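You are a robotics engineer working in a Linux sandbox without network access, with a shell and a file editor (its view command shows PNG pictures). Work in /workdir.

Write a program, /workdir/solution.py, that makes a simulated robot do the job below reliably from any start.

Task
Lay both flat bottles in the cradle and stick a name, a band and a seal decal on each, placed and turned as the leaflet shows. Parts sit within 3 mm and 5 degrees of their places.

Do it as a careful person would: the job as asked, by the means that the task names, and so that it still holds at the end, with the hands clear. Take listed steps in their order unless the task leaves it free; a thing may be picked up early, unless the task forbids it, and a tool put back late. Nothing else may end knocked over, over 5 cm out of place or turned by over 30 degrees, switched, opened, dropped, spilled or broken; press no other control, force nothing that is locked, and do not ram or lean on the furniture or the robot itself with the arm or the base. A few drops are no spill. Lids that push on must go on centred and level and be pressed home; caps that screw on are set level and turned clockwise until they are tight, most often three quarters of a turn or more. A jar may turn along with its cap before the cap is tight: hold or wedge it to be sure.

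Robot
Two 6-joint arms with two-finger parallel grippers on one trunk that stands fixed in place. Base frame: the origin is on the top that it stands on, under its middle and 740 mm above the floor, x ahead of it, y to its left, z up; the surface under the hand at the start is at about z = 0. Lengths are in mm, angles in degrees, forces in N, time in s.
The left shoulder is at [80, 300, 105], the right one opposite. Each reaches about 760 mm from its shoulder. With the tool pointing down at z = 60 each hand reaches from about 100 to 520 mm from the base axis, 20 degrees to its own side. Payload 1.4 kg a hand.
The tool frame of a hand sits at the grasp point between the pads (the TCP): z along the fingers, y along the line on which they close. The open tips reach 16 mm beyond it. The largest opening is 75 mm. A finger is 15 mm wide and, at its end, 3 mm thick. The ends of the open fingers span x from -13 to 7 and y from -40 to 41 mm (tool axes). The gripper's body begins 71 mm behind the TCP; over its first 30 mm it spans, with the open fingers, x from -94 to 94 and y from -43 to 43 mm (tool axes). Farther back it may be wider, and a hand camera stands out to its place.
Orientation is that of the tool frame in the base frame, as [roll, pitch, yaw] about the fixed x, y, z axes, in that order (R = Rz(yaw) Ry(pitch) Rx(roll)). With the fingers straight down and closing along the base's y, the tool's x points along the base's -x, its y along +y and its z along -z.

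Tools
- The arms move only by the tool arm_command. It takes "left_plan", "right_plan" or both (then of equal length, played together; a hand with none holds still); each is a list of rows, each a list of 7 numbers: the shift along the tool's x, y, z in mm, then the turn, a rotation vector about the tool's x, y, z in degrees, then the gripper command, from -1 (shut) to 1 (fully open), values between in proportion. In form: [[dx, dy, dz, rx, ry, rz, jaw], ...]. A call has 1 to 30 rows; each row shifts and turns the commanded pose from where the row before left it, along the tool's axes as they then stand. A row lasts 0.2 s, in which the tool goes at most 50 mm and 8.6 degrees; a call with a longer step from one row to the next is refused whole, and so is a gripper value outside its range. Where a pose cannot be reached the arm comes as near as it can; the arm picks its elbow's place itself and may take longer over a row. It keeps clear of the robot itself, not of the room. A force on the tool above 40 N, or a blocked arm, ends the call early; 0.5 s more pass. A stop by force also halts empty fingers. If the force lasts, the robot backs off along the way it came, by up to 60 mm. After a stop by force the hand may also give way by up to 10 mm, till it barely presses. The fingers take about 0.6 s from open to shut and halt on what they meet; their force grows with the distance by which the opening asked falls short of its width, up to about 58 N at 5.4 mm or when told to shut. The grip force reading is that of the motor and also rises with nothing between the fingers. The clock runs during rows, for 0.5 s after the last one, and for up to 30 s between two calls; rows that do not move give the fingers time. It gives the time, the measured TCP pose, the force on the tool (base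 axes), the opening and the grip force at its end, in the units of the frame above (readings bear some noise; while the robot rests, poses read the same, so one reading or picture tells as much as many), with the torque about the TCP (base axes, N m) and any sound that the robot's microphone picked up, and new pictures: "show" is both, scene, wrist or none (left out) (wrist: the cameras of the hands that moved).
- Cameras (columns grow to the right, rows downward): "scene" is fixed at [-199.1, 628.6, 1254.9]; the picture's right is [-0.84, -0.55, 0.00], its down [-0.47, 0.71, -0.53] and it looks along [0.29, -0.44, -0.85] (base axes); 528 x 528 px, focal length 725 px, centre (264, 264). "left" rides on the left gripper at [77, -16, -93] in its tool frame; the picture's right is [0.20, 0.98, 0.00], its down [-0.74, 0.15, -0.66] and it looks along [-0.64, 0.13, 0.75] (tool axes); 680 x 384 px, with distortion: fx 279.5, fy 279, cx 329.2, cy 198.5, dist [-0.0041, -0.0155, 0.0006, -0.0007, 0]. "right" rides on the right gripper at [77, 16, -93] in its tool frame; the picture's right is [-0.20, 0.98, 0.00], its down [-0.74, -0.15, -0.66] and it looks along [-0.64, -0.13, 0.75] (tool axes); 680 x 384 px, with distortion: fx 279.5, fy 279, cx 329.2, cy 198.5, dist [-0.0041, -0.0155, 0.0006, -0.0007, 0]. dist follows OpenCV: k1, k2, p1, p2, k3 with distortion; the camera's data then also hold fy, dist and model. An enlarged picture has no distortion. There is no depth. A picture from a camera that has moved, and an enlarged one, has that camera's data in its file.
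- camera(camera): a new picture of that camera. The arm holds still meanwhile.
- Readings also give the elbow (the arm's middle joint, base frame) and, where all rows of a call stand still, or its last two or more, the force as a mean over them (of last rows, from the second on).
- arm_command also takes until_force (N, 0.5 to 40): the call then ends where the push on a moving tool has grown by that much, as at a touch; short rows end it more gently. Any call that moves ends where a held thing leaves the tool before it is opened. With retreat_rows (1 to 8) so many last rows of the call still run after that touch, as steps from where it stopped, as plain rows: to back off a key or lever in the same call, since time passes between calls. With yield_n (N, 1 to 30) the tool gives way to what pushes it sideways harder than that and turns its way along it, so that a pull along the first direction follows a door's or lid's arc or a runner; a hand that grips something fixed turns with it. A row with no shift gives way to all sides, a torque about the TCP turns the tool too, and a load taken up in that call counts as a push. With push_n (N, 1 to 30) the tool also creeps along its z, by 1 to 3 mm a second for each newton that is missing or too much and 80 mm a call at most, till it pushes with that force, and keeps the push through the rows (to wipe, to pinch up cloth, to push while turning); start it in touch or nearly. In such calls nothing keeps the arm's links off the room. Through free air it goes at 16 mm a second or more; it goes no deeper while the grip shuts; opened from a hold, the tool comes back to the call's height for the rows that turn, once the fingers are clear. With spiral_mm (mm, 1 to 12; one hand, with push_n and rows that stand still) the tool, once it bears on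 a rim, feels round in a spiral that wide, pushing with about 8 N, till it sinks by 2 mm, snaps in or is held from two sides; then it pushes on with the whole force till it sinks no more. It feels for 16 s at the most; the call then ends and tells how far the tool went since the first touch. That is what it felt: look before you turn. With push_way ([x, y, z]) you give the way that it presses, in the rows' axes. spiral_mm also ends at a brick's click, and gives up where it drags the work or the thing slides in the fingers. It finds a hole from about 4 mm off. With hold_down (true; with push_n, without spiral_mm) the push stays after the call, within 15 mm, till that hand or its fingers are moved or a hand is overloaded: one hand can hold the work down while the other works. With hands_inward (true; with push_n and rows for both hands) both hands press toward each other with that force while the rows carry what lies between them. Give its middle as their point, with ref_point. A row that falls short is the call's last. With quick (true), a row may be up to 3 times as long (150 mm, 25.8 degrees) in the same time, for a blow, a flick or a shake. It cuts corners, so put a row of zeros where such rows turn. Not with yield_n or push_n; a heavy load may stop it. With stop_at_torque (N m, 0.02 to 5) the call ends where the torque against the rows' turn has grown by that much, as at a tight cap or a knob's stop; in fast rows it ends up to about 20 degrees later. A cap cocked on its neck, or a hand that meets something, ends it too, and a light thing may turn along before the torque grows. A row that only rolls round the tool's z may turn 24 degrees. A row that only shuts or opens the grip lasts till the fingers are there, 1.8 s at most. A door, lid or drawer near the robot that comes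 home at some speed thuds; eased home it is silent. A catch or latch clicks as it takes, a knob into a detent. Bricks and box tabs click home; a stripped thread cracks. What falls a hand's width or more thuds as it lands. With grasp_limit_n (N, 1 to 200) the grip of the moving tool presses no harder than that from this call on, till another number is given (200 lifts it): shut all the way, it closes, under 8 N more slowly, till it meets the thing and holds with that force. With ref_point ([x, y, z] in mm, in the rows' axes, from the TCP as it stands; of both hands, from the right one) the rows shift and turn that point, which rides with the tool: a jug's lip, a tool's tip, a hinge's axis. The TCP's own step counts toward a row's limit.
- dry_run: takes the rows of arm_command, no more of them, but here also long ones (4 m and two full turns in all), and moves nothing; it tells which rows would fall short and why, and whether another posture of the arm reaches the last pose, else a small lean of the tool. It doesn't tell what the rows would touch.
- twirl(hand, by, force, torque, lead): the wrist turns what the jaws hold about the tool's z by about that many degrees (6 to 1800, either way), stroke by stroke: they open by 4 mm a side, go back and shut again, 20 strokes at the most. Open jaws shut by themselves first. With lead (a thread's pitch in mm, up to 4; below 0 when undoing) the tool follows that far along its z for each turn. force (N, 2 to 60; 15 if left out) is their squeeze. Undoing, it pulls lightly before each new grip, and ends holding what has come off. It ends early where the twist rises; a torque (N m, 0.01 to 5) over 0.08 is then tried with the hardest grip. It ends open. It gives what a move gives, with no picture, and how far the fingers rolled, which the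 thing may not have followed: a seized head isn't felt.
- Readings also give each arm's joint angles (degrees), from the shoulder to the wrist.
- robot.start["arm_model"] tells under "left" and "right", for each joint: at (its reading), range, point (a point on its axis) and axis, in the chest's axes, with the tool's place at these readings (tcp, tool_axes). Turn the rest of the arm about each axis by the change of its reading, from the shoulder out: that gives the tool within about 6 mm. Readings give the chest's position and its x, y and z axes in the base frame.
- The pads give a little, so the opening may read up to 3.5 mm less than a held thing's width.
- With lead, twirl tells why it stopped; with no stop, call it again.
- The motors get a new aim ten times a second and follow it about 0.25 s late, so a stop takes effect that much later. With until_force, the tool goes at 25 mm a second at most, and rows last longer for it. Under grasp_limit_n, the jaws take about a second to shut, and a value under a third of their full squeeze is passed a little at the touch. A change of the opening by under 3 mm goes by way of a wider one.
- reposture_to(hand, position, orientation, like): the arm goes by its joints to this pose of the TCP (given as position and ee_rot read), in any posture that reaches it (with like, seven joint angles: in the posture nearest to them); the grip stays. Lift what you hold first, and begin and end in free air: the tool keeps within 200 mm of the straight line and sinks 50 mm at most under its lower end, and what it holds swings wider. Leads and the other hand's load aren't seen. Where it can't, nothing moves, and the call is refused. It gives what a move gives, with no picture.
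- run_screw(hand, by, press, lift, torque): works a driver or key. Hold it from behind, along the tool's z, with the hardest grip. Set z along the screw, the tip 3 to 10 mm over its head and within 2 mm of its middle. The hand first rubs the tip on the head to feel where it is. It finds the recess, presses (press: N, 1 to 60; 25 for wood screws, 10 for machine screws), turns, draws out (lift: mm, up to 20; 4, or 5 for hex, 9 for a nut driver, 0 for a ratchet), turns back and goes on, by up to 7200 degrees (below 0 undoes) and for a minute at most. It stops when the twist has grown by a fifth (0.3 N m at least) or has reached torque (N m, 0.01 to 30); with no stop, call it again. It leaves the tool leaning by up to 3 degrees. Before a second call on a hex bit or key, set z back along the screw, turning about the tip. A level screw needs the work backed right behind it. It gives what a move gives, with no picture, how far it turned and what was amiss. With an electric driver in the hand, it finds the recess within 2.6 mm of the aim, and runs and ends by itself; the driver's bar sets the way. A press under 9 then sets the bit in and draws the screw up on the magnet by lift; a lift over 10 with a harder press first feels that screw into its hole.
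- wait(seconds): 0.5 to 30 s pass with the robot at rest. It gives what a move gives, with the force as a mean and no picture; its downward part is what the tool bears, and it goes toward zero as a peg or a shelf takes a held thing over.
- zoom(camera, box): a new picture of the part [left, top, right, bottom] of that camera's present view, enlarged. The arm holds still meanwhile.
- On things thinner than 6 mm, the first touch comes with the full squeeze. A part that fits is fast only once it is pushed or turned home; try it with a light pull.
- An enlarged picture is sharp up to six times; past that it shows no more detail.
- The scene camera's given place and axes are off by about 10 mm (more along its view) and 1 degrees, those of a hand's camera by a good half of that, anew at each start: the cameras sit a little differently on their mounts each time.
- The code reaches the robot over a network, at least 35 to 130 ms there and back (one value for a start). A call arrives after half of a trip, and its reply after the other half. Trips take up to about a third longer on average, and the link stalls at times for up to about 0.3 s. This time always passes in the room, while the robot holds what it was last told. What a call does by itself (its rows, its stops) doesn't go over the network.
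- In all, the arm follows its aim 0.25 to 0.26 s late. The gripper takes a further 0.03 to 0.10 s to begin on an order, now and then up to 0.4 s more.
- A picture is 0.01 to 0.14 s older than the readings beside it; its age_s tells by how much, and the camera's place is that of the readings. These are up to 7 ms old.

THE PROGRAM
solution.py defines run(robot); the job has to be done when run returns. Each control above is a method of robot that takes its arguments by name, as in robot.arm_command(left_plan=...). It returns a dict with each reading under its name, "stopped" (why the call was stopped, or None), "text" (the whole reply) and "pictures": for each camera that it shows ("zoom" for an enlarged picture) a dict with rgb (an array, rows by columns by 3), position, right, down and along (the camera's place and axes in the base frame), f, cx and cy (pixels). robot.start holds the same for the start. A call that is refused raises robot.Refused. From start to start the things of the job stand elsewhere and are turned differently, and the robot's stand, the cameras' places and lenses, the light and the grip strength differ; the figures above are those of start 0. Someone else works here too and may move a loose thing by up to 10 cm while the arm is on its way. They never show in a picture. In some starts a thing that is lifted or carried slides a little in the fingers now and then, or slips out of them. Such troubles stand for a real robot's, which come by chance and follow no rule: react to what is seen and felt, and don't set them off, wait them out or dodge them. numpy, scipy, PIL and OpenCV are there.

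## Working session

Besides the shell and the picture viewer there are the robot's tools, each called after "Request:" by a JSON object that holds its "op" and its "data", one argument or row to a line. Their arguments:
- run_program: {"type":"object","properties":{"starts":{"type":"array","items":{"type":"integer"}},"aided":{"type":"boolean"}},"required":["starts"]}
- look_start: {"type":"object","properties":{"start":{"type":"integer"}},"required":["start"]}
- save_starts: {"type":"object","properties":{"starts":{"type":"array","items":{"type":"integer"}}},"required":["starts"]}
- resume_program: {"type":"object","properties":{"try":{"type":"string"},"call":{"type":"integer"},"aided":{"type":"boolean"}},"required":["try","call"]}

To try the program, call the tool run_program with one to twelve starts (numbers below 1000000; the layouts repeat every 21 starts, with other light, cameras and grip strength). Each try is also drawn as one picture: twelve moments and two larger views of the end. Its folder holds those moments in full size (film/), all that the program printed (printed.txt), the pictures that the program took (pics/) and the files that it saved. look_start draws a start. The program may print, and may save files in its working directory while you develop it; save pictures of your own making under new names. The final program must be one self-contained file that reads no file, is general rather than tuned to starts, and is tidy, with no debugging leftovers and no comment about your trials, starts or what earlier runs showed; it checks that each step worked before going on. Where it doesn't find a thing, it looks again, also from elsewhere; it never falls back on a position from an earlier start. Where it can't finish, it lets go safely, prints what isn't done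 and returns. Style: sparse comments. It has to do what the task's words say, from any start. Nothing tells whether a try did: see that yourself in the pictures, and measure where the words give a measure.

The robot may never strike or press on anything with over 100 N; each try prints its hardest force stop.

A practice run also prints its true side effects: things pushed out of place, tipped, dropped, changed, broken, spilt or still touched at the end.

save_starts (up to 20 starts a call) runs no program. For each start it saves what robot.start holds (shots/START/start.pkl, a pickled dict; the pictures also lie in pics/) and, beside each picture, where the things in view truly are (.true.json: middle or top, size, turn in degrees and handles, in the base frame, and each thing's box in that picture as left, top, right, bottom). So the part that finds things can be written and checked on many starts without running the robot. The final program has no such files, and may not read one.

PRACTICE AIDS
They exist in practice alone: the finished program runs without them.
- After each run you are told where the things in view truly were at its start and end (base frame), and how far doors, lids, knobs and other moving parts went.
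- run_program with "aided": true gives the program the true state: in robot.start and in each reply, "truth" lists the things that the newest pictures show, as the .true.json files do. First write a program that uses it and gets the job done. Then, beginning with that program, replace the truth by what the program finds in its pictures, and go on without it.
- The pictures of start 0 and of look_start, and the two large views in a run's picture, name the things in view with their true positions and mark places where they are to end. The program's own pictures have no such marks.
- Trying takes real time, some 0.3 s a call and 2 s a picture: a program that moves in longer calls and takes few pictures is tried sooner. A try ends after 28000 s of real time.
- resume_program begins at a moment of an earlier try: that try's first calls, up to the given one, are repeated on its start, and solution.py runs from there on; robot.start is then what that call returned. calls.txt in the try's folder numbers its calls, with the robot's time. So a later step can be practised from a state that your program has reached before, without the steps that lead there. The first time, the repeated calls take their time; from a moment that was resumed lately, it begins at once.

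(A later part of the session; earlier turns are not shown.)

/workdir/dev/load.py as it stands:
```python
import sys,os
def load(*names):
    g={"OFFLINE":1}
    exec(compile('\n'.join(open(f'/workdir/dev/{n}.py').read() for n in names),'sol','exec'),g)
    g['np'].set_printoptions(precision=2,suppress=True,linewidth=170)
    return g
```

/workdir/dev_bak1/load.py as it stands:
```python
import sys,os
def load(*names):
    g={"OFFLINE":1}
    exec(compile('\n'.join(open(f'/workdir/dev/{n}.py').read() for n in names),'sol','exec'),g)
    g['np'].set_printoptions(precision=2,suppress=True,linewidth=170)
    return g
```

```bash
cd /workdir && cat dev/scout.py dev/feeders.py dev/devtools.py
```

```text
# ---------------------------------------------------------------- going about and looking round

def area(x, y, a=130, b=130):
    return patch(flat_pose(x, y, 0), a, b)


class Scout(Planner):
    """Moves the arms through the room, one at a time, and finds the things."""

    def travel(self, h, goal, alone=True):
        if alone:
            self.park(OTHER[h])
        if h in self.adrift:
            self.cmd[h] = self.q(h)
        for margin in (22.0, 12.0):
            way = self.space(h).path(self.cmd[h], goal, margin)
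            if way is not None:
                if not self.follow(h, way):
                    raise Trouble("the %s arm was stopped on its way" % h)
                return
        raise Trouble("there is no free way for the %s arm" % h)

    def travel_to(self, h, T):
        q = self.belief.joints(h, T)
        if joint_room(q) < 0.5:
            raise Trouble("a pose is out of reach")
        self.travel(h, q)
        self.resync(h)

    def park(self, h):
        if np.abs(self.q(h) - PARK).max() > 5:
            self.travel(h, PARK, False)

    def look_at(self, points, dist, hands=SIDE, steep=50, away=()):
        options = [self.viewpoint(h, points, dist, steep, away) for h in hands]
        _, h, q = min(options, key=lambda o: o[0] + 15 * (np.abs(self.q(o[1]) - PARK).max() < 5))
        if q is None:
            raise Trouble("there is no place to look from")
        self.travel(h, q)
        return self.shoot(h)

    def scan(self, view, keys=THINGS):
        self.update(self.prepare(view))
        for key in keys:
            if key not in self.belief.known:
                self.detect(view, key)

    def replay(self, views):
        for view in views:
            self.belief.moved(view.stance.hand, 90)
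            self.scan(view)

    def survey(self):
        for h in SIDE:
            self.follow(h, [self.cmd[h], np.array([self.cmd[h][0], -12, 93, 83, 90, 0])])
            self.park(h)
        views = {}
        for h, s in SIDE.items():
            areas = [area(160, 470 * s, 110, 70), area(280, 380 * s), area(250, 200 * s), area(230, 30 * s, 150)]
            views[h] = [self.look_at(points, 330, [h]) for points in areas]
            while not self.find_fingers(views[h]):
                if len(views[h]) > 7:
                    raise Trouble("the %s fingers can't be made out" % h)
                views[h].append(self.look_at(area(280, self.rng.uniform(100, 450) * s, 60, 60), 260, [h]))
            self.replay(views[h][::-1])
        self.find_leaflet(views["left"] + views["right"])
        for key in THINGS:
            if key not in self.belief.known:
                self.search(key)
        for h in ("right", "left"):
            places = []
            for _ in range(2):
                views[h].append(self.look_at(self.extent(CRADLE), 230, [h], away=places))
                self.update(views[h][-1])
                places.append(views[h][-1].told[:3, 3])
        self.belief.doubt(0.08)
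        for h in ("right", "left"):
            self.find_fingers(views[h])
            self.replay(views[h])

    def search(self, key, near=None):
        self.belief.forget(key)
        s = SIDE.get(key[-1], 0)
        areas = [area(270, 350 * s), area(160, 470 * s, 110, 90), area(240, 180 * s), area(340, 480 * s), area(200, 40 * s)]
        places = []
        for points in ([] if near is None else [area(*near)]) + areas * 2:
            view = self.look_at(points, 330, away=places)
            self.scan(view, [key])
            if key in self.belief.known:
                return view
            places.append(view.told[:3, 3])
        raise Trouble("the %s can't be found" % " ".join(key[::-1]))

    def locate(self, key, hands=SIDE, away=()):
        """Takes a close look at a thing, and looks for it anew if it isn't where it was."""
        for _ in range(3):
            if key not in self.belief.known:
                self.search(key)
            view = self.look_at(self.extent(key), 200, hands, 40, away)
            if self.confirm(view, key):
                return view
            away = [*away, view.told[:3, 3]]
            if key not in self.belief.known:
                self.search(key, self.belief.thing(key)[:2, 3])
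        raise Trouble("the %s can't be made out" % " ".join(key[::-1]))

    def confirm(self, view, key):
        found, missed = self.update(view)
        if key in missed and key != CRADLE:
            self.belief.forget(key)
            self.detect(view, key)
        return key in found

    def expect(self, h, key):
        """A look on the way to a thing. A thing that has moved ends the step; a poor view of it doesn't."""
        view, before = self.shoot(h), self.belief.thing(key)
        if key in self.update(view)[1]:
            self.detect(view, key)
            if np.any(np.array(apart(before, self.belief.thing(key))) > 5):
                raise Trouble("the %s has moved" % key[0])
            return False
        return True


# ---------------------------------------------------------------- the feeders

Hold = namedtuple("Hold", "hand end tilt")
Push = namedtuple("Push", "hand spot")
HOLDS = [Hold(h, end, tilt) for tilt in (55, 65, 45) for h in SIDE for end in (1, -1)]
FEEDER_FOOT = np.array([(x, y, 0) for x in np.linspace(-25, 39, 5) for y in np.linspace(-65, 65, 9)])
FEEDER_BRIM = np.array([(-62, y, 0) for y in (-45, -20, 5, 30, 55)] + [(-41, -66, 0), (-41, 66, 0)])
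POSTS = np.array([(0, 0, 0, 45), (60, 300, 0, 55), (60, -300, 0, 55)])
# spots on a feeder's plain walls, their x pointing into it
WALL_SPOTS = [flat_pose(39.5, y, 180, 22) for y in (-50, 50)] + [
    flat_pose(x, 65 * end, -90 * end, 22) for x in (-12, 7, 26) for end in (1, -1)]
MOST_LAG = np.array([6, 6, 6, 22, 22, 14])


def hold_pose(feeder, hold, out=0.0, back=0.0):
    """The fingers reach round one end of a feeder's body, under the plate that juts out over it."""
    depth, tilt = 34 - 0.3 * hold.tilt, math.radians(hold.tilt)
    height = min(40, 65 - (depth + 1) * math.tan(tilt) - 7 / math.cos(tilt))
    R = rot("z", -90 * hold.end) @ rot("y", 90 + hold.tilt) @ rot("z", 180)
    return feeder @ pose(R, (7, hold.end * (65 - depth + out), height) - R @ (TIP + (0, 0, back)))


def astray(T, home):
    """How far a thing is from its home, as a share of what still counts as in its place."""
    return max(np.divide(apart(T, home), (50, 30)))


def stages(start, goal):
    n = int(max(np.divide(apart(start, goal), (15, 8)))) + 1
    return [between(start, goal, k / n) for k in range(n + 1)]


def pushed(start, spot, slant, mm, radius=65.0):
    """Places through which a feeder goes as a fingertip pushes it at a spot, at a slant to the wall."""
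    places, way = [start], spot[:3, :3] @ rot("z", slant)[:, 0]
    turn = np.cross(spot[:3, 3] - (7, 0, 0), way)[2] / radius ** 2
    for _ in range(int(mm / 8)):
        places.append(places[-1] @ flat_pose(*8 * way[:2], math.degrees(8 * turn)))
    return places


class Mover(Loader):
    """Slides a feeder to where its decals are in reach, and back again."""

    def __init__(self, robot):
        super().__init__(robot)
        self.homes, self.failed = {}, []

    def floor_gap(self, key, T):
        """How far a feeder at T keeps from all else on the table."""
        thing = self.belief.thing
        plots = [(thing(CRADLE), (-96, -112), (92, 112)), (thing(CRADLE), (135, -73), (165, 73))]
        plots += [(thing(CRADLE), (x - 13, -136), (x + 13, 136)) for x in (-60, 60)]
        plots += [(flat_pose(60, 300 * s, 0), (-40, -102), (40, 102)) for s in (1, -1)]
        plots.append((flat_pose(345, 0, 0), (0, -420), (300, 420)) if self.leaflet is None
                     else (self.leaflet, (-10, -218), (300, 218)))
        sizes = {"feeder": ((-62, -66), (41, 66)), "bottle": ((-87, -29), (87, 29))}
        plots += [(thing(other), *sizes[other[0]]) for other in self.things() if other not in (key, CRADLE)]
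        gaps = [ball_gaps(np.c_[apply(T, FEEDER_BRIM), FEEDER_BRIM[:, 2]], POSTS).min()]
        for frame, low, high in plots:
            p = apply(inv(frame) @ T, FEEDER_FOOT)[:, :2]
            gaps.append(np.linalg.norm(np.maximum(np.maximum(low - p, p - high), 0), axis=1).min())
        return min(gaps)

    def free_way(self, key, places):
        need = np.clip(self.floor_gap(key, places[0]) - 3, 0.5, 6)
        return all(self.floor_gap(key, T) > need for T in places[:0:-1])

    def choose_hold(self, key, places, limit=12.0):
        """The least awkward hold in which a hand can take a feeder through the places, and its cost."""
        best = (limit, None)
        for hold in HOLDS:
            steps = [(hold_pose(T, hold, *off), 75) for T in places for off in ((0, 0), (10, 40))]
            strain = self.strain(hold.hand, steps, key) if best[0] > 0 and self.failed.count((key, hold)) < 2 else None
            if strain is not None and strain < best[0]:
                best = strain, hold
        return best

    def lead(self, h, T, tries):
        """Drives a loaded arm to a true pose by leading it the more the farther it stays behind."""
        for _ in range(tries):
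            q, miss = self.q(h), tip_error(self.tool(h), T)
            note("   lead", miss.round(1), (self.cmd[h] - q).round(1), self.reply[h + "_ft_force"])
            if np.linalg.norm(miss[:3]) < 4 and abs(miss[5]) < 3:
                break
            lag = np.clip(self.cmd[h] - q + np.clip(self.belief.joints(h, T) - q, -5, 5), -MOST_LAG, MOST_LAG)
            if not self.follow(h, [self.cmd[h], np.clip(q + lag, LIMITS[:, 0] + 1, LIMITS[:, 1] - 1)], 6):
                raise Trouble("the feeder doesn't slide")

    def close_in(self, h, key, gap, poses):
        """Goes through tool poses given in a feeder's frame, with a look before each."""
        self.park(OTHER[h])
        self.grip(h, gap)
        self.travel_to(h, self.belief.thing(key) @ poses[0])
        if not self.expect(h, key):
            raise Trouble("the feeder can't be made out")
        self.reach(h, self.belief.thing(key) @ poses[0], 4, 1.5, 3)
        for k in range(1, len(poses)):
            feeder = self.belief.thing(key)
            try:
                self.expect(h, key)
                if self.reach(h, self.belief.thing(key) @ poses[k], 4, 1.5, 3) > 5:
                    raise Trouble("the hand doesn't get to the feeder")
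            except Trouble:
                self.glide(h, [feeder @ T for T in poses[k - 1::-1]], 5)
                raise
        self.homes.setdefault(key, self.belief.thing(key))

    def convey(self, h, key, places, grip, flex, lift):
        """The arm bends under the load, so the hand is led on beyond each place by `flex`."""
        way = (places[-1] @ grip - places[0] @ grip)[:3, 3]
        ahead = way * flex / max(np.linalg.norm(way), 10) + (0, 0, lift)
        try:
            for T in places[1:]:
                self.lead(h, shifted(T @ grip, *ahead), 5 if T is places[-1] else 2)
        finally:
            self.ease(h)
            T = self.tool(h) @ inv(grip)
            self.belief.set(key, (5, 5, 5), (*T[:2, 3], yaw_of(T)))
            note("  conveyed", self.belief.x[self.belief.at[key]], truth(self, "feeder"))

    def drag(self, key, hold, goal):
        h, poses = hold.hand, [hold_pose(np.eye(4), hold, *off) for off in ((10, 40), (10, 0), (0, 0))]
        self.close_in(h, key, 75, poses)
        try:
            self.grip(h, 0, grasp_limit_n=200)
            if not 60 < self.opening(h) < 71:
                raise Trouble("the feeder wasn't grasped")
            start = self.belief.thing(key)
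            self.convey(h, key, stages(start, goal), inv(start) @ self.tool(h), 4, 3)
        finally:
            self.grip(h, 75)
            self.glide(h, [self.tool(h) @ inv(poses[2]) @ T for T in poses[1::-1]], 5)

    def nudge(self, key, push, places, poses):
        h, start = push.hand, self.belief.thing(key)
        self.close_in(h, key, 0, poses[:2])
        try:
            places = [self.belief.thing(key) @ inv(start) @ T for T in places]
            self.convey(h, key, places, poses[2], 11 + 7 * self.failed.count((key, push)), 0)
        finally:
            self.glide(h, [self.tool(h) @ inv(poses[2]) @ T for T in poses[1::-1]], 5)

    def slide(self, step, key, how, *arguments):
        """Drags or pushes a feeder, finds it anew, and notes the ways that don't move it."""
        before = self.belief.thing(key)
        try:
            step(key, how, *arguments)
        except Trouble as trouble:
            note("TROUBLE", trouble)
            self.free_hands()
        view = self.look_at(self.extent(key), 240, steep=40)
        self.belief.forget(key)
        self.scan(view, [key])
        self.locate(key)
        note("slid", how, np.array(apart(before, self.belief.thing(key))), self.belief.x[self.belief.at[key]], truth(self, "feeder"))
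        if sum(apart(before, self.belief.thing(key))) < 7:
            self.failed.append((key, how))

    def choose_touch(self, key, spot, places):
        """A hand, and its poses in the feeder's frame on the way to pushing at a spot."""
        options = []
        for h, roll, tilt in itertools.product(SIDE, (0, 90, -90, 45, -45), (14, 22)):
            R = rot("y", 180 - tilt) @ rot("z", 180 + roll)
            poses = [spot @ pose(R, off - R @ TIP) for off in ((-26, 0, 62), (-12, 0, 0), (-4, 0, 0))]
            strains = [self.supposing(key, T, self.strain, h, [(T @ P, 0) for P in poses[:2]]) for T in places]
            if None not in strains and max(strains) < 14:
                options.append((max(strains), len(options), h, poses))
        return min(options)[2:] if options else None

    def choose_push(self, key):
        """How to push a feeder that stands too near an arm's foot toward where that arm can get hold of it."""
        start, hold = self.belief.thing(key), Hold(key[1], SIDE[key[1]], 65)
        space, plans = self.space(hold.hand, 75, key, parked_balls(OTHER[hold.hand])), []
        spots = [n for n, spot in enumerate(WALL_SPOTS) if self.choose_touch(key, spot, [start])
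                 and sum(self.failed.count((key, Push(h, n))) for h in SIDE) < 3]

        def elbow_room(T):
            qs = [self.belief.joints(hold.hand, hold_pose(T, hold, *off)) for off in ((0, 0), (10, 40))]
            return min([32] + [space.robot_gaps(q).min() if joint_room(q) > -60 else -99 for q in qs])

        def pushes(T):
            ways = [(n, pushed(T, WALL_SPOTS[n], slant, mm)) for n in spots for slant in (-25, 0, 25) for mm in (16, 32)]
            return [(n, places) for n, places in ways if self.free_way(key, places)]

        for n, places in pushes(start):
            ends = [elbow_room(more[-1]) - len(more) - 3 for _, more in pushes(places[-1])]
            plans.append((max(ends + [elbow_room(places[-1])]) - len(places), n, places))
        for gain, n, places in sorted(plans, key=lambda p: -p[0]):
            touch = gain > elbow_room(start) - 5 and self.choose_touch(key, WALL_SPOTS[n], places[-1:] + [start])
            if touch:
                note("nudge", touch[0], WALL_SPOTS[n][:2, 3], gain, elbow_room(start), places[-1][:2, 3], yaw_of(places[-1]))
                return Push(touch[0], n), places, touch[1]
        raise Trouble("no hand can get at the feeder")

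    def effort(self, lays, limit):
        """What it costs to take the decals from their feeder to the bottle; infinite beyond the limit."""
        total = sum(ways[0][0] for ways in lays.values())
        for decal, ways in lays.items():
            cost, pinch = self.choose_pinch(decal, ways, limit - total + ways[0][0])
            if pinch is None:
                return np.inf
            total += cost - ways[0][0]
        return total

    def better_place(self, key, lays, limit):
        start, goals, best = self.belief.thing(key), [], (limit, None, None)
        for x, y, yaw in itertools.product(range(210, 345, 20), range(-75, 76, 25), range(-36, 37, 12)):
            goal = flat_pose(x, start[1, 3] + y, yaw)
            goals.append((np.dot(apart(start, goal), (0.08, 0.12)), goal))
        for price, goal in sorted(goals, key=lambda g: g[0]):
            places = stages(start, goal)
            if self.floor_gap(key, goal) > 12:
                cost = price + self.supposing(key, goal, self.effort, lays, best[0] - price)
                if cost < best[0] and self.free_way(key, places):
                    hold = self.choose_hold(key, [start, between(start, goal, 0.5), goal])[1]
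                    if hold:
                        best = cost, hold, goal
        note("better place", best[0], best[1], best[2] is not None and (best[2][:2, 3], yaw_of(best[2])))
        return best[1:]

    def present(self, side):
        """Slides a feeder to a better place if its decals are out of reach or hard to get at."""
        key = ("feeder", side)
        lays = {decal: self.ways_to_lay(decal) for decal, (feeder, _) in self.slots.items() if feeder == side}
        if not all(lays.values()):
            raise Trouble("no hand can reach the bottle")
        self.locate(key)
        for _ in range(10):
            effort = self.effort(lays, 300)
            note("effort", side, effort, self.belief.x[self.belief.at[key]])
            if self.choose_hold(key, [self.belief.thing(key)], 4)[1]:
                hold, goal = self.better_place(key, lays, min(effort - 30, 250))
                if hold is None:
                    return
                self.slide(self.drag, key, hold, goal)
            elif effort == np.inf:
                self.slide(self.nudge, key, *self.choose_push(key))
            else:
                return

    def put_back(self, key):
        """Slides a feeder back to where it stood, or as near to that as a hand can hold it. Tells if it is near."""
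        home = self.homes[key]
        goals = [shifted(home @ flat_pose(0, 0, turn), x, y) for x in range(-30, 31, 6) for y in range(-30, 31, 10)
                 for turn in range(-20, 21, 5)]
        self.locate(key)
        for left in range(5, -1, -1):
            start = self.belief.thing(key)
            note("astray", key, astray(start, home))
            if astray(start, home) < 0.3 or not left:
                break
            for goal in sorted(goals, key=lambda T: astray(T, home) + 0.01 * sum(apart(T, home))):
                if astray(goal, home) < min(astray(start, home) - 0.15, 0.7):
                    hold = self.choose_hold(key, [start, between(start, goal, 0.5), goal], 4)[1]
                    if hold and self.free_way(key, stages(start, goal)):
                        self.slide(self.drag, key, hold, goal)
                        break
            else:
                break
        return astray(start, home) < 0.9


_log = []
_ctr = [None]


def note(*a):
    if __name__ == "builtins" or globals().get("OFFLINE"):
        return print(*a)
    with open("log.txt", "a") as f:
        print(_ctr[0].n if _ctr[0] else "", *a, file=f)
    if str(a[0]).startswith("TROUBLE"):
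        print(_ctr[0].n if _ctr[0] else "", *a)


def overlay(E, v, reach=3):
    B = E.belief
    im = v.rgb[..., ::-1].copy()
    for s, p, n, uv in B.contours(v, [s for k in E.things(v.stance.hand) for s in E.solids(k)], B.x):
        off, st = find_edges(colour_map(v, s.colour), uv, n, reach, s.least)
        for u, o, t in zip(uv, off, st):
            cv2.circle(im, tuple((u * 16).round().astype(int)), 14, (0, 255, 0) if t > 0 and abs(o) < 1.1 else (0, 255, 255) if t > 0 else (255, 0, 255), -1, cv2.LINE_AA, 4)
    return im


def keep(name, rgb):
    import os
    os.makedirs("ov", exist_ok=True)
    cv2.imwrite("ov/%03d%s.jpg" % (_ctr[0].n if _ctr[0] else 0, name), np.clip(rgb, 0, 255).astype(np.uint8)[..., ::-1] if rgb.ndim == 3 else np.clip(rgb, 0, 255).astype(np.uint8))


def _update(self, view, keys=None, _f=Eyes.update):
    out = _f(self, view, keys)
    if _ctr[0]:
        keep("", overlay(self, view)[..., ::-1])
    return out


Eyes.update = _update


def dump(name, obj):
    import pickle

    class P(pickle.Pickler):
        def persistent_id(self, o):
            return o.__name__ if isinstance(o, type) and o in (Belief, View, Stance, globals().get("Pinch"), globals().get("Grasp"), globals().get("Print"), globals().get("Hold"), globals().get("Push")) else None
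    with open(name + ".pkl", "wb") as f:
        P(f).dump(obj)


def undump(path):
    import pickle

    class U(pickle.Unpickler):
        def persistent_load(self, n):
            return globals()[n]
    return U(open(path, "rb")).load()


class Counter:
    def __init__(self, robot, n=0):
        self._r, self.n, self.truth = robot, n, {}
        _ctr[0] = self

    def __getattr__(self, k):
        a = getattr(self._r, k)
        if k in ("start", "Refused"):
            return a

        def f(**kw):
            self.n += 1
            with open("args.txt", "a") as out:
                print(repr((self.n, k, kw)), file=out)
            r = a(**kw)
            self.truth = r.get("truth") or self.truth
            return r
        return f


def checkpoint(job, name):
    job.reply = job.robot.wait(seconds=0.5)
    d = {k: v for k, v in job.__dict__.items() if k not in ("robot", "reply")}
    dump(name, (job.robot.n, d))
    note("CHECKPOINT", name, job.robot.n, "t", job.reply["t"])


def snapshot(job, name, *extra):
    if NOSNAP:
        return
    d = {k: v for k, v in job.__dict__.items() if k not in ("robot", "reply")}
    dump("%s_%d" % (name, job.robot.n), (job.robot.n, dict(d, extra=extra)))


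def restore(cls, robot, path):
    n, d = undump(path)
    job = cls.__new__(cls)
    job.__dict__.update(d)
    job.robot, job.reply = Counter(robot, n), robot.start
    return job


def truth(job, word):
    return [(t["name"][:10], t["centre"], t["yaw"], t["tilt"]) for t in job.robot.truth if word in t["name"] and "carton" not in t["name"]]


def relative(job, decal):
    """True offset of a decal from its place on the bottle, in the decal's axes."""
    T = job.robot.truth
    b = [t for t in T if "bottle" in t["name"]]
    d = [t for t in T if decal[0] in t["name"] and "carton" not in t["name"]]
    if not b or not d:
        return None
    P = job.on_bottle(decal)[:2, 3]
    b, d = (min(l, key=lambda t: np.linalg.norm(t["centre"][:2] - P)) for l in (b, d))
    D = inv(flat_pose(*b["centre"][:2], b["yaw"] + 90) @ flat_pose(DECALS[decal[0]].along, 0, DECALS[decal[0]].turn)) @ flat_pose(*d["centre"][:2], d["yaw"] + 90 * (decal[0] == "name"))
    return (D[:2, 3].round(1).tolist(), round(yaw_of(D)), d["centre"][2], d["tilt"]) if np.linalg.norm(D[:2, 3]) < 40 else None


np.set_printoptions(precision=2, suppress=True, linewidth=170)
NOSNAP=[]
```

```bash
cd /workdir && cat dev/things.py dev/prints.py dev/belief.py; cat tmp/l.sh tmp/w.sh tmp/v.sh tmp/ed.py
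```

```text
# ---------------------------------------------------------------- the things of the job (mm, in their own frames)

Solid = namedtuple("Solid", "key corners colour least cut", defaults=[-1e9])
Decal = namedtuple("Decal", "length width on_feeder along turn flap steepest")

CRADLE = ("cradle",)
THINGS = [CRADLE] + [(kind, side) for kind in ("feeder", "bottle") for side in SIDE]
BED_Y, BED_Z, SEAT_X, SEAT_Z, BOTTLE_TOP = 68.0, 24.0, 3.2, 26.0, 34.0
LINER_Z, FEEDER_EDGE = 75.0, -40.7
DECALS = {"name": Decal(60.0, 22.0, (-32.5, 3.0), -21.0, 0.0, 20.0, 70),
          "band": Decal(44.0, 22.0, (-38.5, 44.0), -67.0, -90.0, 14.7, 55),
          "seal": Decal(38.0, 32.0, (-38.5, -42.0), 30.0, -90.0, 12.7, 55)}
FINGER = np.array([(5, 0, 16), (5, 1.8, 16), (-7, 2, 16), (-7, 0, 16),
                   (7, 0, -6), (7, 5.1, -6), (-19.4, 5.8, -6), (-19.4, -1.3, -6)])
# cuts across the bottle's body: place along it, half width, half height, radius of the corners
BOTTLE_CUTS = [(-87, 25.4, 13.7, 4.5), (-86, 28.1, 16.3, 6.2), (-84, 28.6, 17, 6.8), (51.3, 28.6, 17, 6.8),
               (55, 26.8, 16, 4), (59.7, 21.5, 14.8, 4), (61, 14.3, 13.9, 4)]


def bottle_shape(cuts=BOTTLE_CUTS):
    turns = np.radians([0, 30, 60, 90])
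    return np.array([(x, s * (w - r + r * math.cos(a)), 17 + t * (h - r + r * math.sin(a)))
                     for x, w, h, r in cuts for a in turns for s in (1, -1) for t in (1, -1)])


BOTTLE = bottle_shape()


def decal_shape(kind):
    a, b = DECALS[kind].length / 2, DECALS[kind].width / 2
    return np.array([(a, 0, 0), (0, b, 0), (-a, 0, 0), (0, -b, 0)]) if kind == "seal" else block(-a, a, -b, b, 0)


def finger_solids(hand, gap):
    return [Solid(("fingers", hand), (FINGER + (0, gap / 2, 0)) * (1, s, 1), "dark", 10, -3.0) for s in (1, -1)]


def cradle_solids(free):
    beds = [Solid(CRADLE, block(-82.4, 51.6, -29.2, 29.2, 18, BED_Z) + (0, SIDE[s] * BED_Y, 0), "blue", 10) for s in free]
    return beds + [Solid(CRADLE, block(-96, 92.2, -112.1, 112.1, 0, 4), "dark", 12)]


def feeder_solids(key, stock):
    return [Solid(key, block(FEEDER_EDGE, 38.6, -64, 64, LINER_Z), "white", 25)] + [
        Solid(key, apply(T, decal_shape(kind)), "warm", 20) for kind, T in stock if kind != "seal"]


def screens_of(key):
    """Boxes just inside a thing, which hide what lies behind it."""
    here = np.eye(4)
    if key[0] == "feeder":
        return [box(here, (-38, -63, 0), (37, 63, 73))]
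    if key[0] != "cradle":
        return [box(here, (-85, -26, 2), (50, 26, 32))]
    guides = [box(here, (x - 9, y - 4, 0), (x + 9, y + 4, 42)) for x in (40, -72) for y in (102, 34, -34, -102)]
    return guides + [box(here, (-92, y - 23, 0), (-85, y + 23, 42)) for y in (BED_Y, -BED_Y)]


# ---------------------------------------------------------------- finding things in a plan view

CELL = 3.0
PLAN = np.stack(np.meshgrid(np.arange(-30, 600, CELL), np.arange(-660, 660, CELL), indexing="ij"), -1)


def plan_view(view, camera, z):
    """How much each cell of a level plane looks red, blue, white or warm: 0 to 1, and where it is in sight."""
    Q = apply(inv(camera), np.dstack([PLAN, np.full(PLAN.shape[:2], z)]))
    uv = view.pixel(Q)
    seen = view.inside(uv) & ((Q[..., :2] ** 2).sum(2) < 2.4 * Q[..., 2] ** 2) & (Q[..., 2] > 0)
    seen &= sample(view.mask, uv) < 0.5
    r, g, b = np.moveaxis(sample(cv2.GaussianBlur(view.rgb.astype(np.float32), (0, 0), 0.9), uv), 2, 0)
    pale = np.minimum(np.minimum(r, g), b)
    near = seen & (PLAN[..., 0] < 380) & (np.abs(PLAN[..., 1]) < 540) & (np.maximum(r, b) < 1.6 * pale)
    table = np.percentile(pale[near], 55) if near.sum() > 200 else 110.0
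    looks = {"red": ((r - np.maximum(g, b)) / (r + 20) - 0.22) / 0.15,
             "blue": ((b - np.maximum(r, g)) / (b + 15) - 0.2) / 0.15,
             "white": (pale / table - 1.15) / 0.25, "warm": ((r - b) / (r + 20) - 0.2) / 0.15}
    return {name: np.clip(v, 0, 1).astype(np.float32) for name, v in looks.items()}, seen


def pattern(kind, stock=()):
    """Level of a thing's top, and rectangles (x0, x1, y0, y1) that must (+) or must not (-) have a look."""
    if kind == "bottle":
        return 24.0, [("red", -1, (-97, 71, -40, 40)), ("red", 1, (-87, 61, -30, 30))]
    if kind == "cradle":
        return BED_Z, [("blue", w, (-82 - e, 52 + e, y - 29 - e, y + 29 + e)) for y in (BED_Y, -BED_Y)
                       for w, e in ((-1, 10), (1, 0))]
    if kind == "leaflet":
        return 2.0, [("white", -1, (-24, 12, -240, 240)), ("white", 1, (0, 18, -210, 210))]
    parts = [("white", -1, (-51, 49, -74, 74)), ("white", 1, (-41, 39, -64, 64))]
    for kind, T in stock:
        corners = apply(T, decal_shape(kind) * (0.5 if kind == "seal" else 1))
        bounds = (corners[:, 0].min(), corners[:, 0].max(), corners[:, 1].min(), corners[:, 1].max())
        parts += [("white", -2, bounds)] if kind == "seal" else [("white", 0, bounds), ("warm", 2, bounds)]
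    return LINER_Z, parts


def best_match(plans, parts, yaws, region):
    """Place (x, y, yaw) where the pattern fits best, and how well, from 0 to 1 for a whole and flawless one."""
    n = int(max(math.hypot(max(map(abs, r[:2])), max(map(abs, r[2:]))) for *_, r in parts) / CELL) + 1
    u, v = np.meshgrid(*[np.arange(-n, n + 1) * CELL] * 2, indexing="ij")
    count = np.maximum(sum(seen for _, seen in plans), 1)
    signs = {name: (sum((2 * looks[name] - 1) * seen for looks, seen in plans) / count).astype(np.float32)
             for name, *_ in parts}
    best = (-1.0, None)
    for yaw in yaws:
        c, s = math.cos(math.radians(yaw)), math.sin(math.radians(yaw))
        x, y = c * u + s * v, c * v - s * u
        kernels = {name: np.zeros(u.shape, np.float32) for name in signs}
        for name, weight, (x0, x1, y0, y1) in parts:
            kernels[name][(x >= x0) & (x <= x1) & (y >= y0) & (y <= y1)] = weight
        score = sum(cv2.filter2D(signs[name], -1, k, borderType=cv2.BORDER_CONSTANT) for name, k in kernels.items())
        score = np.where(region, score, -1e9) / sum(np.abs(k).sum() for k in kernels.values())
        i = np.unravel_index(np.argmax(score), score.shape)
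        best = max(best, (float(score[i]), (*PLAN[i], yaw)), key=lambda b: b[0])
    return best


# ---------------------------------------------------------------- finding a decal by its gold print

FINE = 3.0  # cells to the mm


def cells(a, b):
    x, y = np.meshgrid(np.arange(-round(a * FINE), round(a * FINE) + 1), np.arange(-round(b * FINE), round(b * FINE) + 1))
    return np.dstack([x, y, 0 * x]) / FINE


def within(kind, p, margin):
    a, b = DECALS[kind].length / 2, DECALS[kind].width / 2
    x, y = np.abs(p[..., 0]), np.abs(p[..., 1])
    return (x * b + y * a - a * b) / math.hypot(a, b) < margin if kind == "seal" else np.maximum(x - a, y - b) < margin


def relief(img):
    return cv2.GaussianBlur(img, (0, 0), 0.35 * FINE) - cv2.GaussianBlur(img, (0, 0), 1.8 * FINE)


def gold_at(view, T, p):
    """The gold in a picture at points of a frame, and which of them are in sight."""
    uv = view.pixel(apply(T, p))
    return sample(colour_map(view, "gold"), uv), view.inside(uv) & (sample(view.mask, uv) < 0.5)


class Print:
    """A decal's look, taken from a picture in which its pose T is known."""

    def __init__(self, kind, view, T):
        self.kind, self.p = kind, cells(DECALS[kind].length / 2 + 3, DECALS[kind].width / 2 + 3)
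        gold, seen = gold_at(view, T, self.p)
        inside = within(kind, self.p, 0.2)
        self.look = relief(gold * inside)
        self.quality = float(self.look[within(kind, self.p, -1)].std() * seen[inside].all())
        keep("print", 128 + 4 * self.look)

    def find(self, view, T, reach=9.0, held=False):
        """How well the print is seen near the pose T, its (x, y, turn) there, and the height of a held one's fold.

        Of a held decal the far third lies flat, the middle third rises to the fold, and the flap doesn't count."""
        d = DECALS[self.kind]
        used = within(self.kind, self.p, 2) & (self.p[..., 0] > (1.5 - d.flap / 2 if held else -99))
        rise = np.clip(0.5 - self.p[..., :1] / d.flap, 0, 1.2) * (0, 0, held)
        field = cells(self.p[-1, -1, 0] + reach, self.p[-1, -1, 1] + reach)
        look, best = (self.look * used).astype(np.float32), (0.0, np.zeros(4))
        for turn in np.arange(-1.6 * reach, 1.7 * reach, 2.4):
            gold, seen = gold_at(view, T @ flat_pose(0, 0, turn), field)
            img = relief(gold) * seen
            power = cv2.matchTemplate(img * img, used.astype(np.float32), cv2.TM_CCORR) + 0.5 * used.sum()
            score = cv2.matchTemplate(img, look, cv2.TM_CCORR) / np.sqrt(power * (look ** 2).sum())
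            j, i = np.unravel_index(np.argmax(score), score.shape)
            if score[j, i] > best[0]:
                shift = rot("z", turn)[:2, :2] @ (np.array([i, j]) / FINE - reach)
                best = float(score[j, i]), np.r_[shift, turn, 1.0]

        def misfit(v):
            gold, seen = gold_at(view, T @ flat_pose(*v[:3]), self.p + rise * v[3])
            img = (relief(gold) * seen)[used]
            return np.r_[img / (np.linalg.norm(img) + 1e-6) - look[used] / np.linalg.norm(look), 0.04 * (v[3] - 1)]

        if best[0] < 0.25:
            return best[0], np.zeros(3), 0.0
        v = best[1]
        for _ in range(8):
            J = np.array([(misfit(v + e) - misfit(v - e)) / 0.3 for e in 0.15 * np.eye(4)]).T
            v = v - np.clip(1.5 * np.linalg.lstsq(J, misfit(v), rcond=None)[0], -1, 1)
            v[3] = max(v[3], -0.3)
        keep("match", np.vstack([128 + 4 * relief(gold_at(view, T @ flat_pose(*v[:3]), self.p + rise * v[3])[0]), 128 + 4 * look]))
        return float(1 - (misfit(v)[:-1] ** 2).sum() / 2), v[:3], float(v[3])


# ---------------------------------------------------------------- where things and hands truly are

Fit = namedtuple("Fit", "x P hits surprise")
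MASSES = [(1, (0, 0, 130), 1.3), (2, (-50, 0, 125), 1.0), (3, (-40, 0, 60), 0.45), (4, (0, 0, 0), 0.4),
          (5, (5, 0, 85), 0.7)]


def gravity_torque(hand, q):
    F, s = link_frames(hand, q), SIDE[hand]
    axes = [-s * F[0][:3, 2], F[1][:3, 1], F[2][:3, 1], F[3][:3, 1], -s * F[4][:3, 0], -s * F[5][:3, 2]]
    torque = np.zeros(6)
    for k, centre, mass in MASSES:
        p = apply(F[k], centre)
        for j in range(k + 1):
            d = p - F[j][:3, 3]
            torque[j] += 0.00981 * mass * (d[0] * axes[j][1] - d[1] * axes[j][0])
    return torque


class Stance:
    """An arm as its motors read it; `lag` is command less reading."""

    def __init__(self, hand, q, lag=np.zeros(6), gap=75.0):
        self.hand, self.q, self.gap = hand, q, gap
        self.load, self.push = gravity_torque(hand, q), np.tanh(lag / 0.2)


class Belief:
    """Kalman filter over the arms' errors, the cameras' mounts and the places of things."""

    def __init__(self, mounts):
        self.mounts, self.at, self.rest, self.known = mounts, {}, {}, set()
        self.x, self.P, self.prior = np.zeros(0), np.zeros((0, 0)), np.zeros(0)
        for h in SIDE:
            self.set((h, "base"), (4, 4, 4, 0.9, 0.9, 0.9))
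            self.set((h, "joint"), (1.2, 0.8, 1.0, 1.3, 1.3, 1.3))
            self.set((h, "sag"), (0.01, 0.06, 0.08, 0.3, 0.4, 0.4), (0, 0.06, 0.05, 0.4, 0.4, 0.4))
            self.set((h, "play"), (0.06,) * 6, (-0.14, -0.05, -0.04, -0.06, -0.05, -0.07))
            self.set((h, "mount"), (4, 4, 11, 0.6, 0.6, 0.6))
            self.set((h, "now"), (0.1,) * 6)

    def set(self, key, sigma, value=0.0):
        if key not in self.at:
            n = len(self.x)
            self.at[key] = np.arange(n, n + len(sigma))
            self.x, self.P, self.prior = (np.pad(a, (0, len(sigma))) for a in (self.x, self.P, self.prior))
        i = self.at[key]
        self.x[i], self.P[i], self.P[:, i] = value, 0, 0
        self.P[i, i], self.prior[i] = np.square(sigma), sigma if key[0] in SIDE else 30
        self.known.add(key)

    def doubt(self, keep):
        """Keeps only this share of what the pictures have told, before they are gone through again."""
        P = np.linalg.inv(keep * np.linalg.inv(self.P) + (1 - keep) * np.diag(self.prior ** -2))
        self.P = (P + P.T) / 2

    def forget(self, key):
        """The states stay in place, unused until the thing is set anew."""
        self.known.discard(key)

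    def loosen(self, key, sigma):
        i = self.at[key]
        self.P[i, i] += np.square(sigma)

    def moved(self, hand, degrees):
        """The part of an arm's error that no model covers fades as the arm moves."""
        i, keep = self.at[hand, "now"], math.exp(-degrees / 25) * 0.9
        self.x[i] *= keep
        self.P[i] *= keep
        self.P[:, i] *= keep
        self.P[i, i] += 0.1 ** 2 * (1 - keep ** 2)

    def base(self, hand, x):
        foot = pose(None, (60, 300 * SIDE[hand], 0))
        return foot @ twist(x[self.at[hand, "base"]]) @ inv(foot)

    def bias(self, st, x):
        part = {k: x[self.at[st.hand, k]] for k in ("joint", "sag", "play", "now")}
        return part["joint"] + part["now"] + part["sag"] * st.load + part["play"] * st.push

    def tool(self, st, x=None):
        x = self.x if x is None else x
        return self.base(st.hand, x) @ forward(st.hand, st.q + self.bias(st, x))

    def joints(self, hand, T, lag=np.zeros(6)):
        """Readings at which the tool is truly at T."""
        q = inverse(hand, inv(self.base(hand, self.x)) @ T)
        return None if q is None else q - self.bias(Stance(hand, q, lag), self.x)

    def mount(self, hand, x=None):
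        return self.mounts[hand] @ twist((self.x if x is None else x)[self.at[hand, "mount"]])

    def camera(self, view, x=None):
        return self.tool(view.stance, x) @ self.mount(view.stance.hand, x)

    def thing(self, key, x=None):
        """A lying thing's pose in the room; a held one's pose in the tool's frame."""
        v = (self.x if x is None else x)[self.at[key]]
        return self.rest[key] @ twist(v) if key[0] == "held" else flat_pose(*v, self.rest.get(key, 0.0))

    def seen_from(self, view, key, x=None):
        x = self.x if x is None else x
        if key[0] in ("fingers", "held"):
            T = inv(self.mount(key[1], x))
            return T @ self.thing(key, x) if key[0] == "held" else T
        return inv(self.camera(view, x)) @ self.thing(key, x)

    def slope(self, view, key):
        """How a thing's pose in the camera's frame changes with the state."""
        parts = [key] if key in self.at else []
        parts += [(view.stance.hand, k) for k in ("mount", "base", "joint", "sag", "play", "now")]
        J, back = np.zeros((6, len(self.x))), inv(self.seen_from(view, key))
        for i in np.concatenate([self.at[k] for k in parts]):
            x = self.x.copy()
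            x[i] += 0.01
            D = self.seen_from(view, key, x) @ back
            J[:, i] = np.r_[D[:3, 3], D[2, 1], D[0, 2], D[1, 0]] / 0.01
        return J

    def attach(self, view, key):
        """A thing that was just placed by a picture shares the error of that picture's camera."""
        J, i = self.slope(view, key), self.at[key]
        weight = np.c_[np.eye(3), np.cross(np.eye(3), self.seen_from(view, key)[:3, 3]).T]
        weight = np.r_[weight, np.c_[np.zeros((3, 3)), 60 * np.eye(3)]]
        own, F = weight @ J[:, i], np.eye(len(self.x))
        J[:, i] = 0
        F[i] -= np.linalg.lstsq(own, weight @ J, rcond=None)[0]
        self.P = F @ self.P @ F.T

    def covered(self, view, Q, x=None):
        """Which points, given in the camera's frame, are hidden by fingers, arms or things."""
        boxes = [(self.seen_from(view, key, x) @ T, half) for key, (T, half) in view.screens]
        balls = np.c_[apply(inv(self.camera(view, x)), view.balls[:, :3]), view.balls[:, 3]]
        return (sample(view.mask, view.pixel(Q)) > 0.5) | behind_boxes(Q, boxes) | behind_balls(Q, balls)

    def contours(self, view, solids, x):
        """For each solid, the points of its outline that should be in sight."""
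        out = []
        for solid in solids:
            T = self.seen_from(view, solid.key, x)
            p, normal = outline(view, T, solid.corners)
            ok = p[:, 2] > solid.cut
            if solid.key[0] != "fingers" and len(p):
                ok &= ~self.covered(view, apply(T, p), x)
            if ok.any():
                out.append((solid, p[ok], normal[ok], view.pixel(apply(T, p[ok]))))
        return out

    def gradient(self, view, key, p, normal, x, slopes):
        Q = apply(self.seen_from(view, key, x), p)
        g = np.c_[normal, -(normal * Q[:, :2]).sum(1) / Q[:, 2]] * view.f[0] / Q[:, 2:]
        return view.pixel(Q), np.c_[g, np.cross(Q, g)] @ slopes[key]

    def search(self, view, solids, slopes):
        """Tries out the few ways in which the picture is most uncertain; gives the best state and its roughness."""
        parts = self.contours(view, solids, self.x)
        if sum(len(p) for _, p, _, _ in parts) < 12:
            return self.x, 0.0
        J = np.concatenate([np.stack([self.gradient(view, s.key, p, n * 0 + e, self.x, slopes)[1] for e in np.eye(2)], 1)
                            for s, p, n, _ in parts])
        root = np.linalg.cholesky(self.P)
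        U, S, Vt = np.linalg.svd(J.reshape(-1, len(self.x)) @ root, full_matrices=False)
        spread = S / math.sqrt(len(J))
        n = min(int((spread > 2).sum()), 4)
        if not n:
            return self.x, 3 * spread[0]
        step = max(2.5, (np.prod(6.6 * spread[:n]) / 30000) ** (1 / n))
        z = np.stack(np.meshgrid(*[np.arange(-int(3.3 * s / step), int(3.3 * s / step) + 1) * step / s
                                   for s in spread[:n]]), -1).reshape(-1, n)
        z = z[(z ** 2).sum(1) < 11].astype(np.float32)
        modes, score, k = (U[:, :n] * S[:n]).reshape(-1, 2, n).astype(np.float32), -0.4 * (z ** 2).sum(1), 0
        every = len(J) // 160 + 1
        for solid, p, normal, uv in parts:
            at = uv[::every].astype(np.float32) + np.einsum("nij,hj->hni", modes[k:k + len(p):every], z)
            fall = -(sample(colour_slope(view, solid.colour, 0.6 * step), at) * normal[::every]).sum(2)
            score += np.clip(fall / (2 * solid.least), -0.3, 1).sum(1)
            k += len(p)
        return self.x + root @ Vt[:n].T @ z[np.argmax(score)], 1.5 * step + 3 * spread[n]

    def fit(self, view, solids):
        """State and covariance that agree with the picture, and for each thing how many of its edge points did."""
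        slopes = {k: self.slope(view, k) for k in {s.key for s in solids}}
        x, reach = self.search(view, solids, slopes)
        grain = max(1.0, view.f[0] / 400)
        x, reach, info = x.copy(), np.clip(reach, 4 * grain, 14 * grain), np.linalg.inv(self.P)
        while True:
            found, hits = [], {}
            for solid, p, normal, uv in self.contours(view, solids, x):
                offset, steep = find_edges(colour_map(view, solid.colour), uv, normal, reach, solid.least)
                good = steep > 0
                found.append((solid.key, p[good], normal[good], (uv + normal * offset[:, None])[good], len(p)))
            for scale in (reach / 2.5, reach / 4, reach / 5):
                H, pull, hits = info.copy(), info @ (x - self.x), {}
                for key, p, normal, edge, tried in found:
                    uv, J = self.gradient(view, key, p, normal, x, slopes)
                    r = ((uv - edge) * normal).sum(1)
                    w = 1 / (1 + (r / scale) ** 2) ** 1.5 / (2.5 * scale) ** 2
                    H += J.T @ (J * w[:, None])
                    pull += J.T @ (w * r)
                    hits[key] = hits.get(key, 0) + np.array([(np.abs(r) < 1.1 * grain).sum(), tried])
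                x -= np.linalg.solve(H, pull)
            if reach <= 2.5 * grain:
                P = np.linalg.inv(H)
                return Fit(x, (P + P.T) / 2, hits, float((x - self.x) @ info @ (x - self.x)))
            reach = max(2.5 * grain, reach * 0.6)
d=$(ls -d runs/$1* | tail -1); awk -v a=${2:-0} -v b=${3:-99999} '$1>=a && $1<=b' $d/log.txt | grep -v "${4:- fit\|settle\|print\|bear\|lead\|detect}" | sed "s/\[('.*//; s/np.float64//g; s/('\([a-z]*\)', '\(.\)[a-z]*')/\1-\2/g; s/  */ /g" | cut -c1-160
cd /workdir; for d in $(ls -d runs/* | tail -${1:-1}); do grep -v " fit\|settle" $d/log.txt | cut -c1-200; cat $d/printed.txt; done
cd /workdir; d=$(ls -d runs/* | tail -1); grep -v " fit\|settle" $d/log.txt | cut -c1-200; cat $d/printed.txt; python tmp/g.py ${1:-3} ${2:-0.6} $(ls $d/ov/*side_* | head -${3:-12})
def edit(path,*pairs):
    s=open(path).read()
    for a,b in zip(pairs[::2],pairs[1::2]):
        assert s.count(a)==1,(path,a,s.count(a))
        s=s.replace(a,b)
    open(path,'w').write(s)
def between(path,a,b,new):
    s=open(path).read(); i=s.index(a); j=s.index(b,i) if b else len(s)
    open(path,'w').write(s[:i]+new+s[j:])
```

```bash
cd /workdir && nproc && free -g | head -2 && cat tmp/p1.py && cat dev/layouts.py && ls runs/075_start2 | head -30 && cat runs/075_start2/printed.txt | cut -c1-220 | tail -30 | head -12; python - <<'E'
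from PIL import Image
im=Image.open('/workdir/start0/pics/000_scene.png'); print(im.size); im.resize((1056,1056),Image.LANCZOS).save('/workdir/tmp/a.png')
E
```

```text
2
               total        used        free      shared  buff/cache   available
Mem:               3           0           3           0           0           3
import sys; sys.path.insert(0,'dev')
from load import load; G=load('kin','room','cam','edge','things','prints','belief','move','eyes','plan','scout','bottles','feeders','devtools'); globals().update(G)
from layouts import layout
import pickle,time
def world(s,seated=True):
    L=layout(s)
    class R: start=pickle.load(open(f'shots/{s}/start.pkl','rb'))
    E=Mover(R); B=E.belief
    B.set(CRADLE,(1,1,1),(165,L['y0'],0))
    for h in SIDE:
        B.set(('feeder',h),(1,1,1),L['feeder',h])
        B.set(('bottle',h),(1,1,1),(168,L['y0']+68*SIDE[h],0) if seated else L['bottle',h]); B.rest['bottle',h]=26 if seated else 0
    E.leaflet=flat_pose(*L['leaflet'])@flat_pose(-96,0,0)
    return E
if __name__=='__main__':
  for s in map(int,sys.argv[1:]):
    E=world(s); out=''; t=time.time()
    for kind in DECALS:
        for side in SIDE:
            d=(kind,side); o=E.choose_pinch(d,E.on_feeder(d),E.on_bottle(d)); del E.slots[d]
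            out+=f'{kind[0]}{side[0]}:'+(f'{o[0][1].hand[0].upper()}{o[0][1].flip} {o[0][1].skew:+3d} {o[0][1].pick}/{o[0][1].lay} c{o[0][0]:2.0f} n{len(o):<2d}' if o else '-------------------- ')+'| '
    print(f'{s:2d}',out,round(time.time()-t),flush=True)
import json
import functools
@functools.cache
def layout(s):
    T={}
    for c in ['scene','left','right']:
        for t in json.load(open(f'/workdir/shots/{s}/pics/000_{c}.true.json'))['things']:
            T[(t['name'],tuple(t['centre']))]=t
    L={'y0':{2:-60}.get(s)}
    for (n,c),t in T.items():
        if n=='decal squeegee': L['y0']=c[1]
    for (n,c),t in T.items():
        h='left' if c[1]>L['y0'] else 'right'
        if n=='decal feeder': L['feeder',h]=(c[0],c[1],t['yaw']+90)
        if n=='flat red bottle': L['bottle',h]=(c[0],c[1],t['yaw']+90)
        if n=='leaflet': L['leaflet']=(c[0],c[1],t['yaw']+90)
        for k in ('name','band','seal'):
            if n.endswith(k+' decal'): L[k,h]=c[:2]
    return L
args.txt
bandleft.pkl
bandright.pkl
bottles.pkl
calls.txt
feeders.pkl
film
film.png
letgo_1658.pkl
letgo_325.pkl
letgo_990.pkl
log.txt
nameleft.pkl
nameright.pkl
ov
pics
printed.txt
sealleft.pkl
sealright.pkl
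solution.py
2001 TROUBLE the right arm was stopped
2001 TROUBLE the right arm was stopped
2012 TROUBLE the right arm was stopped
2012 TROUBLE the right arm was stopped
2023 TROUBLE the right arm was stopped
2023 TROUBLE the right arm was stopped
2024 TROUBLE the right arm was stopped on its way
2036 TROUBLE the right arm was stopped
2036 TROUBLE the right arm was stopped
2049 TROUBLE the right arm was stopped
2049 TROUBLE the right arm was stopped
2050 TROUBLE ('seal', 'right') it won't lie in the cradle
(528, 528)
```

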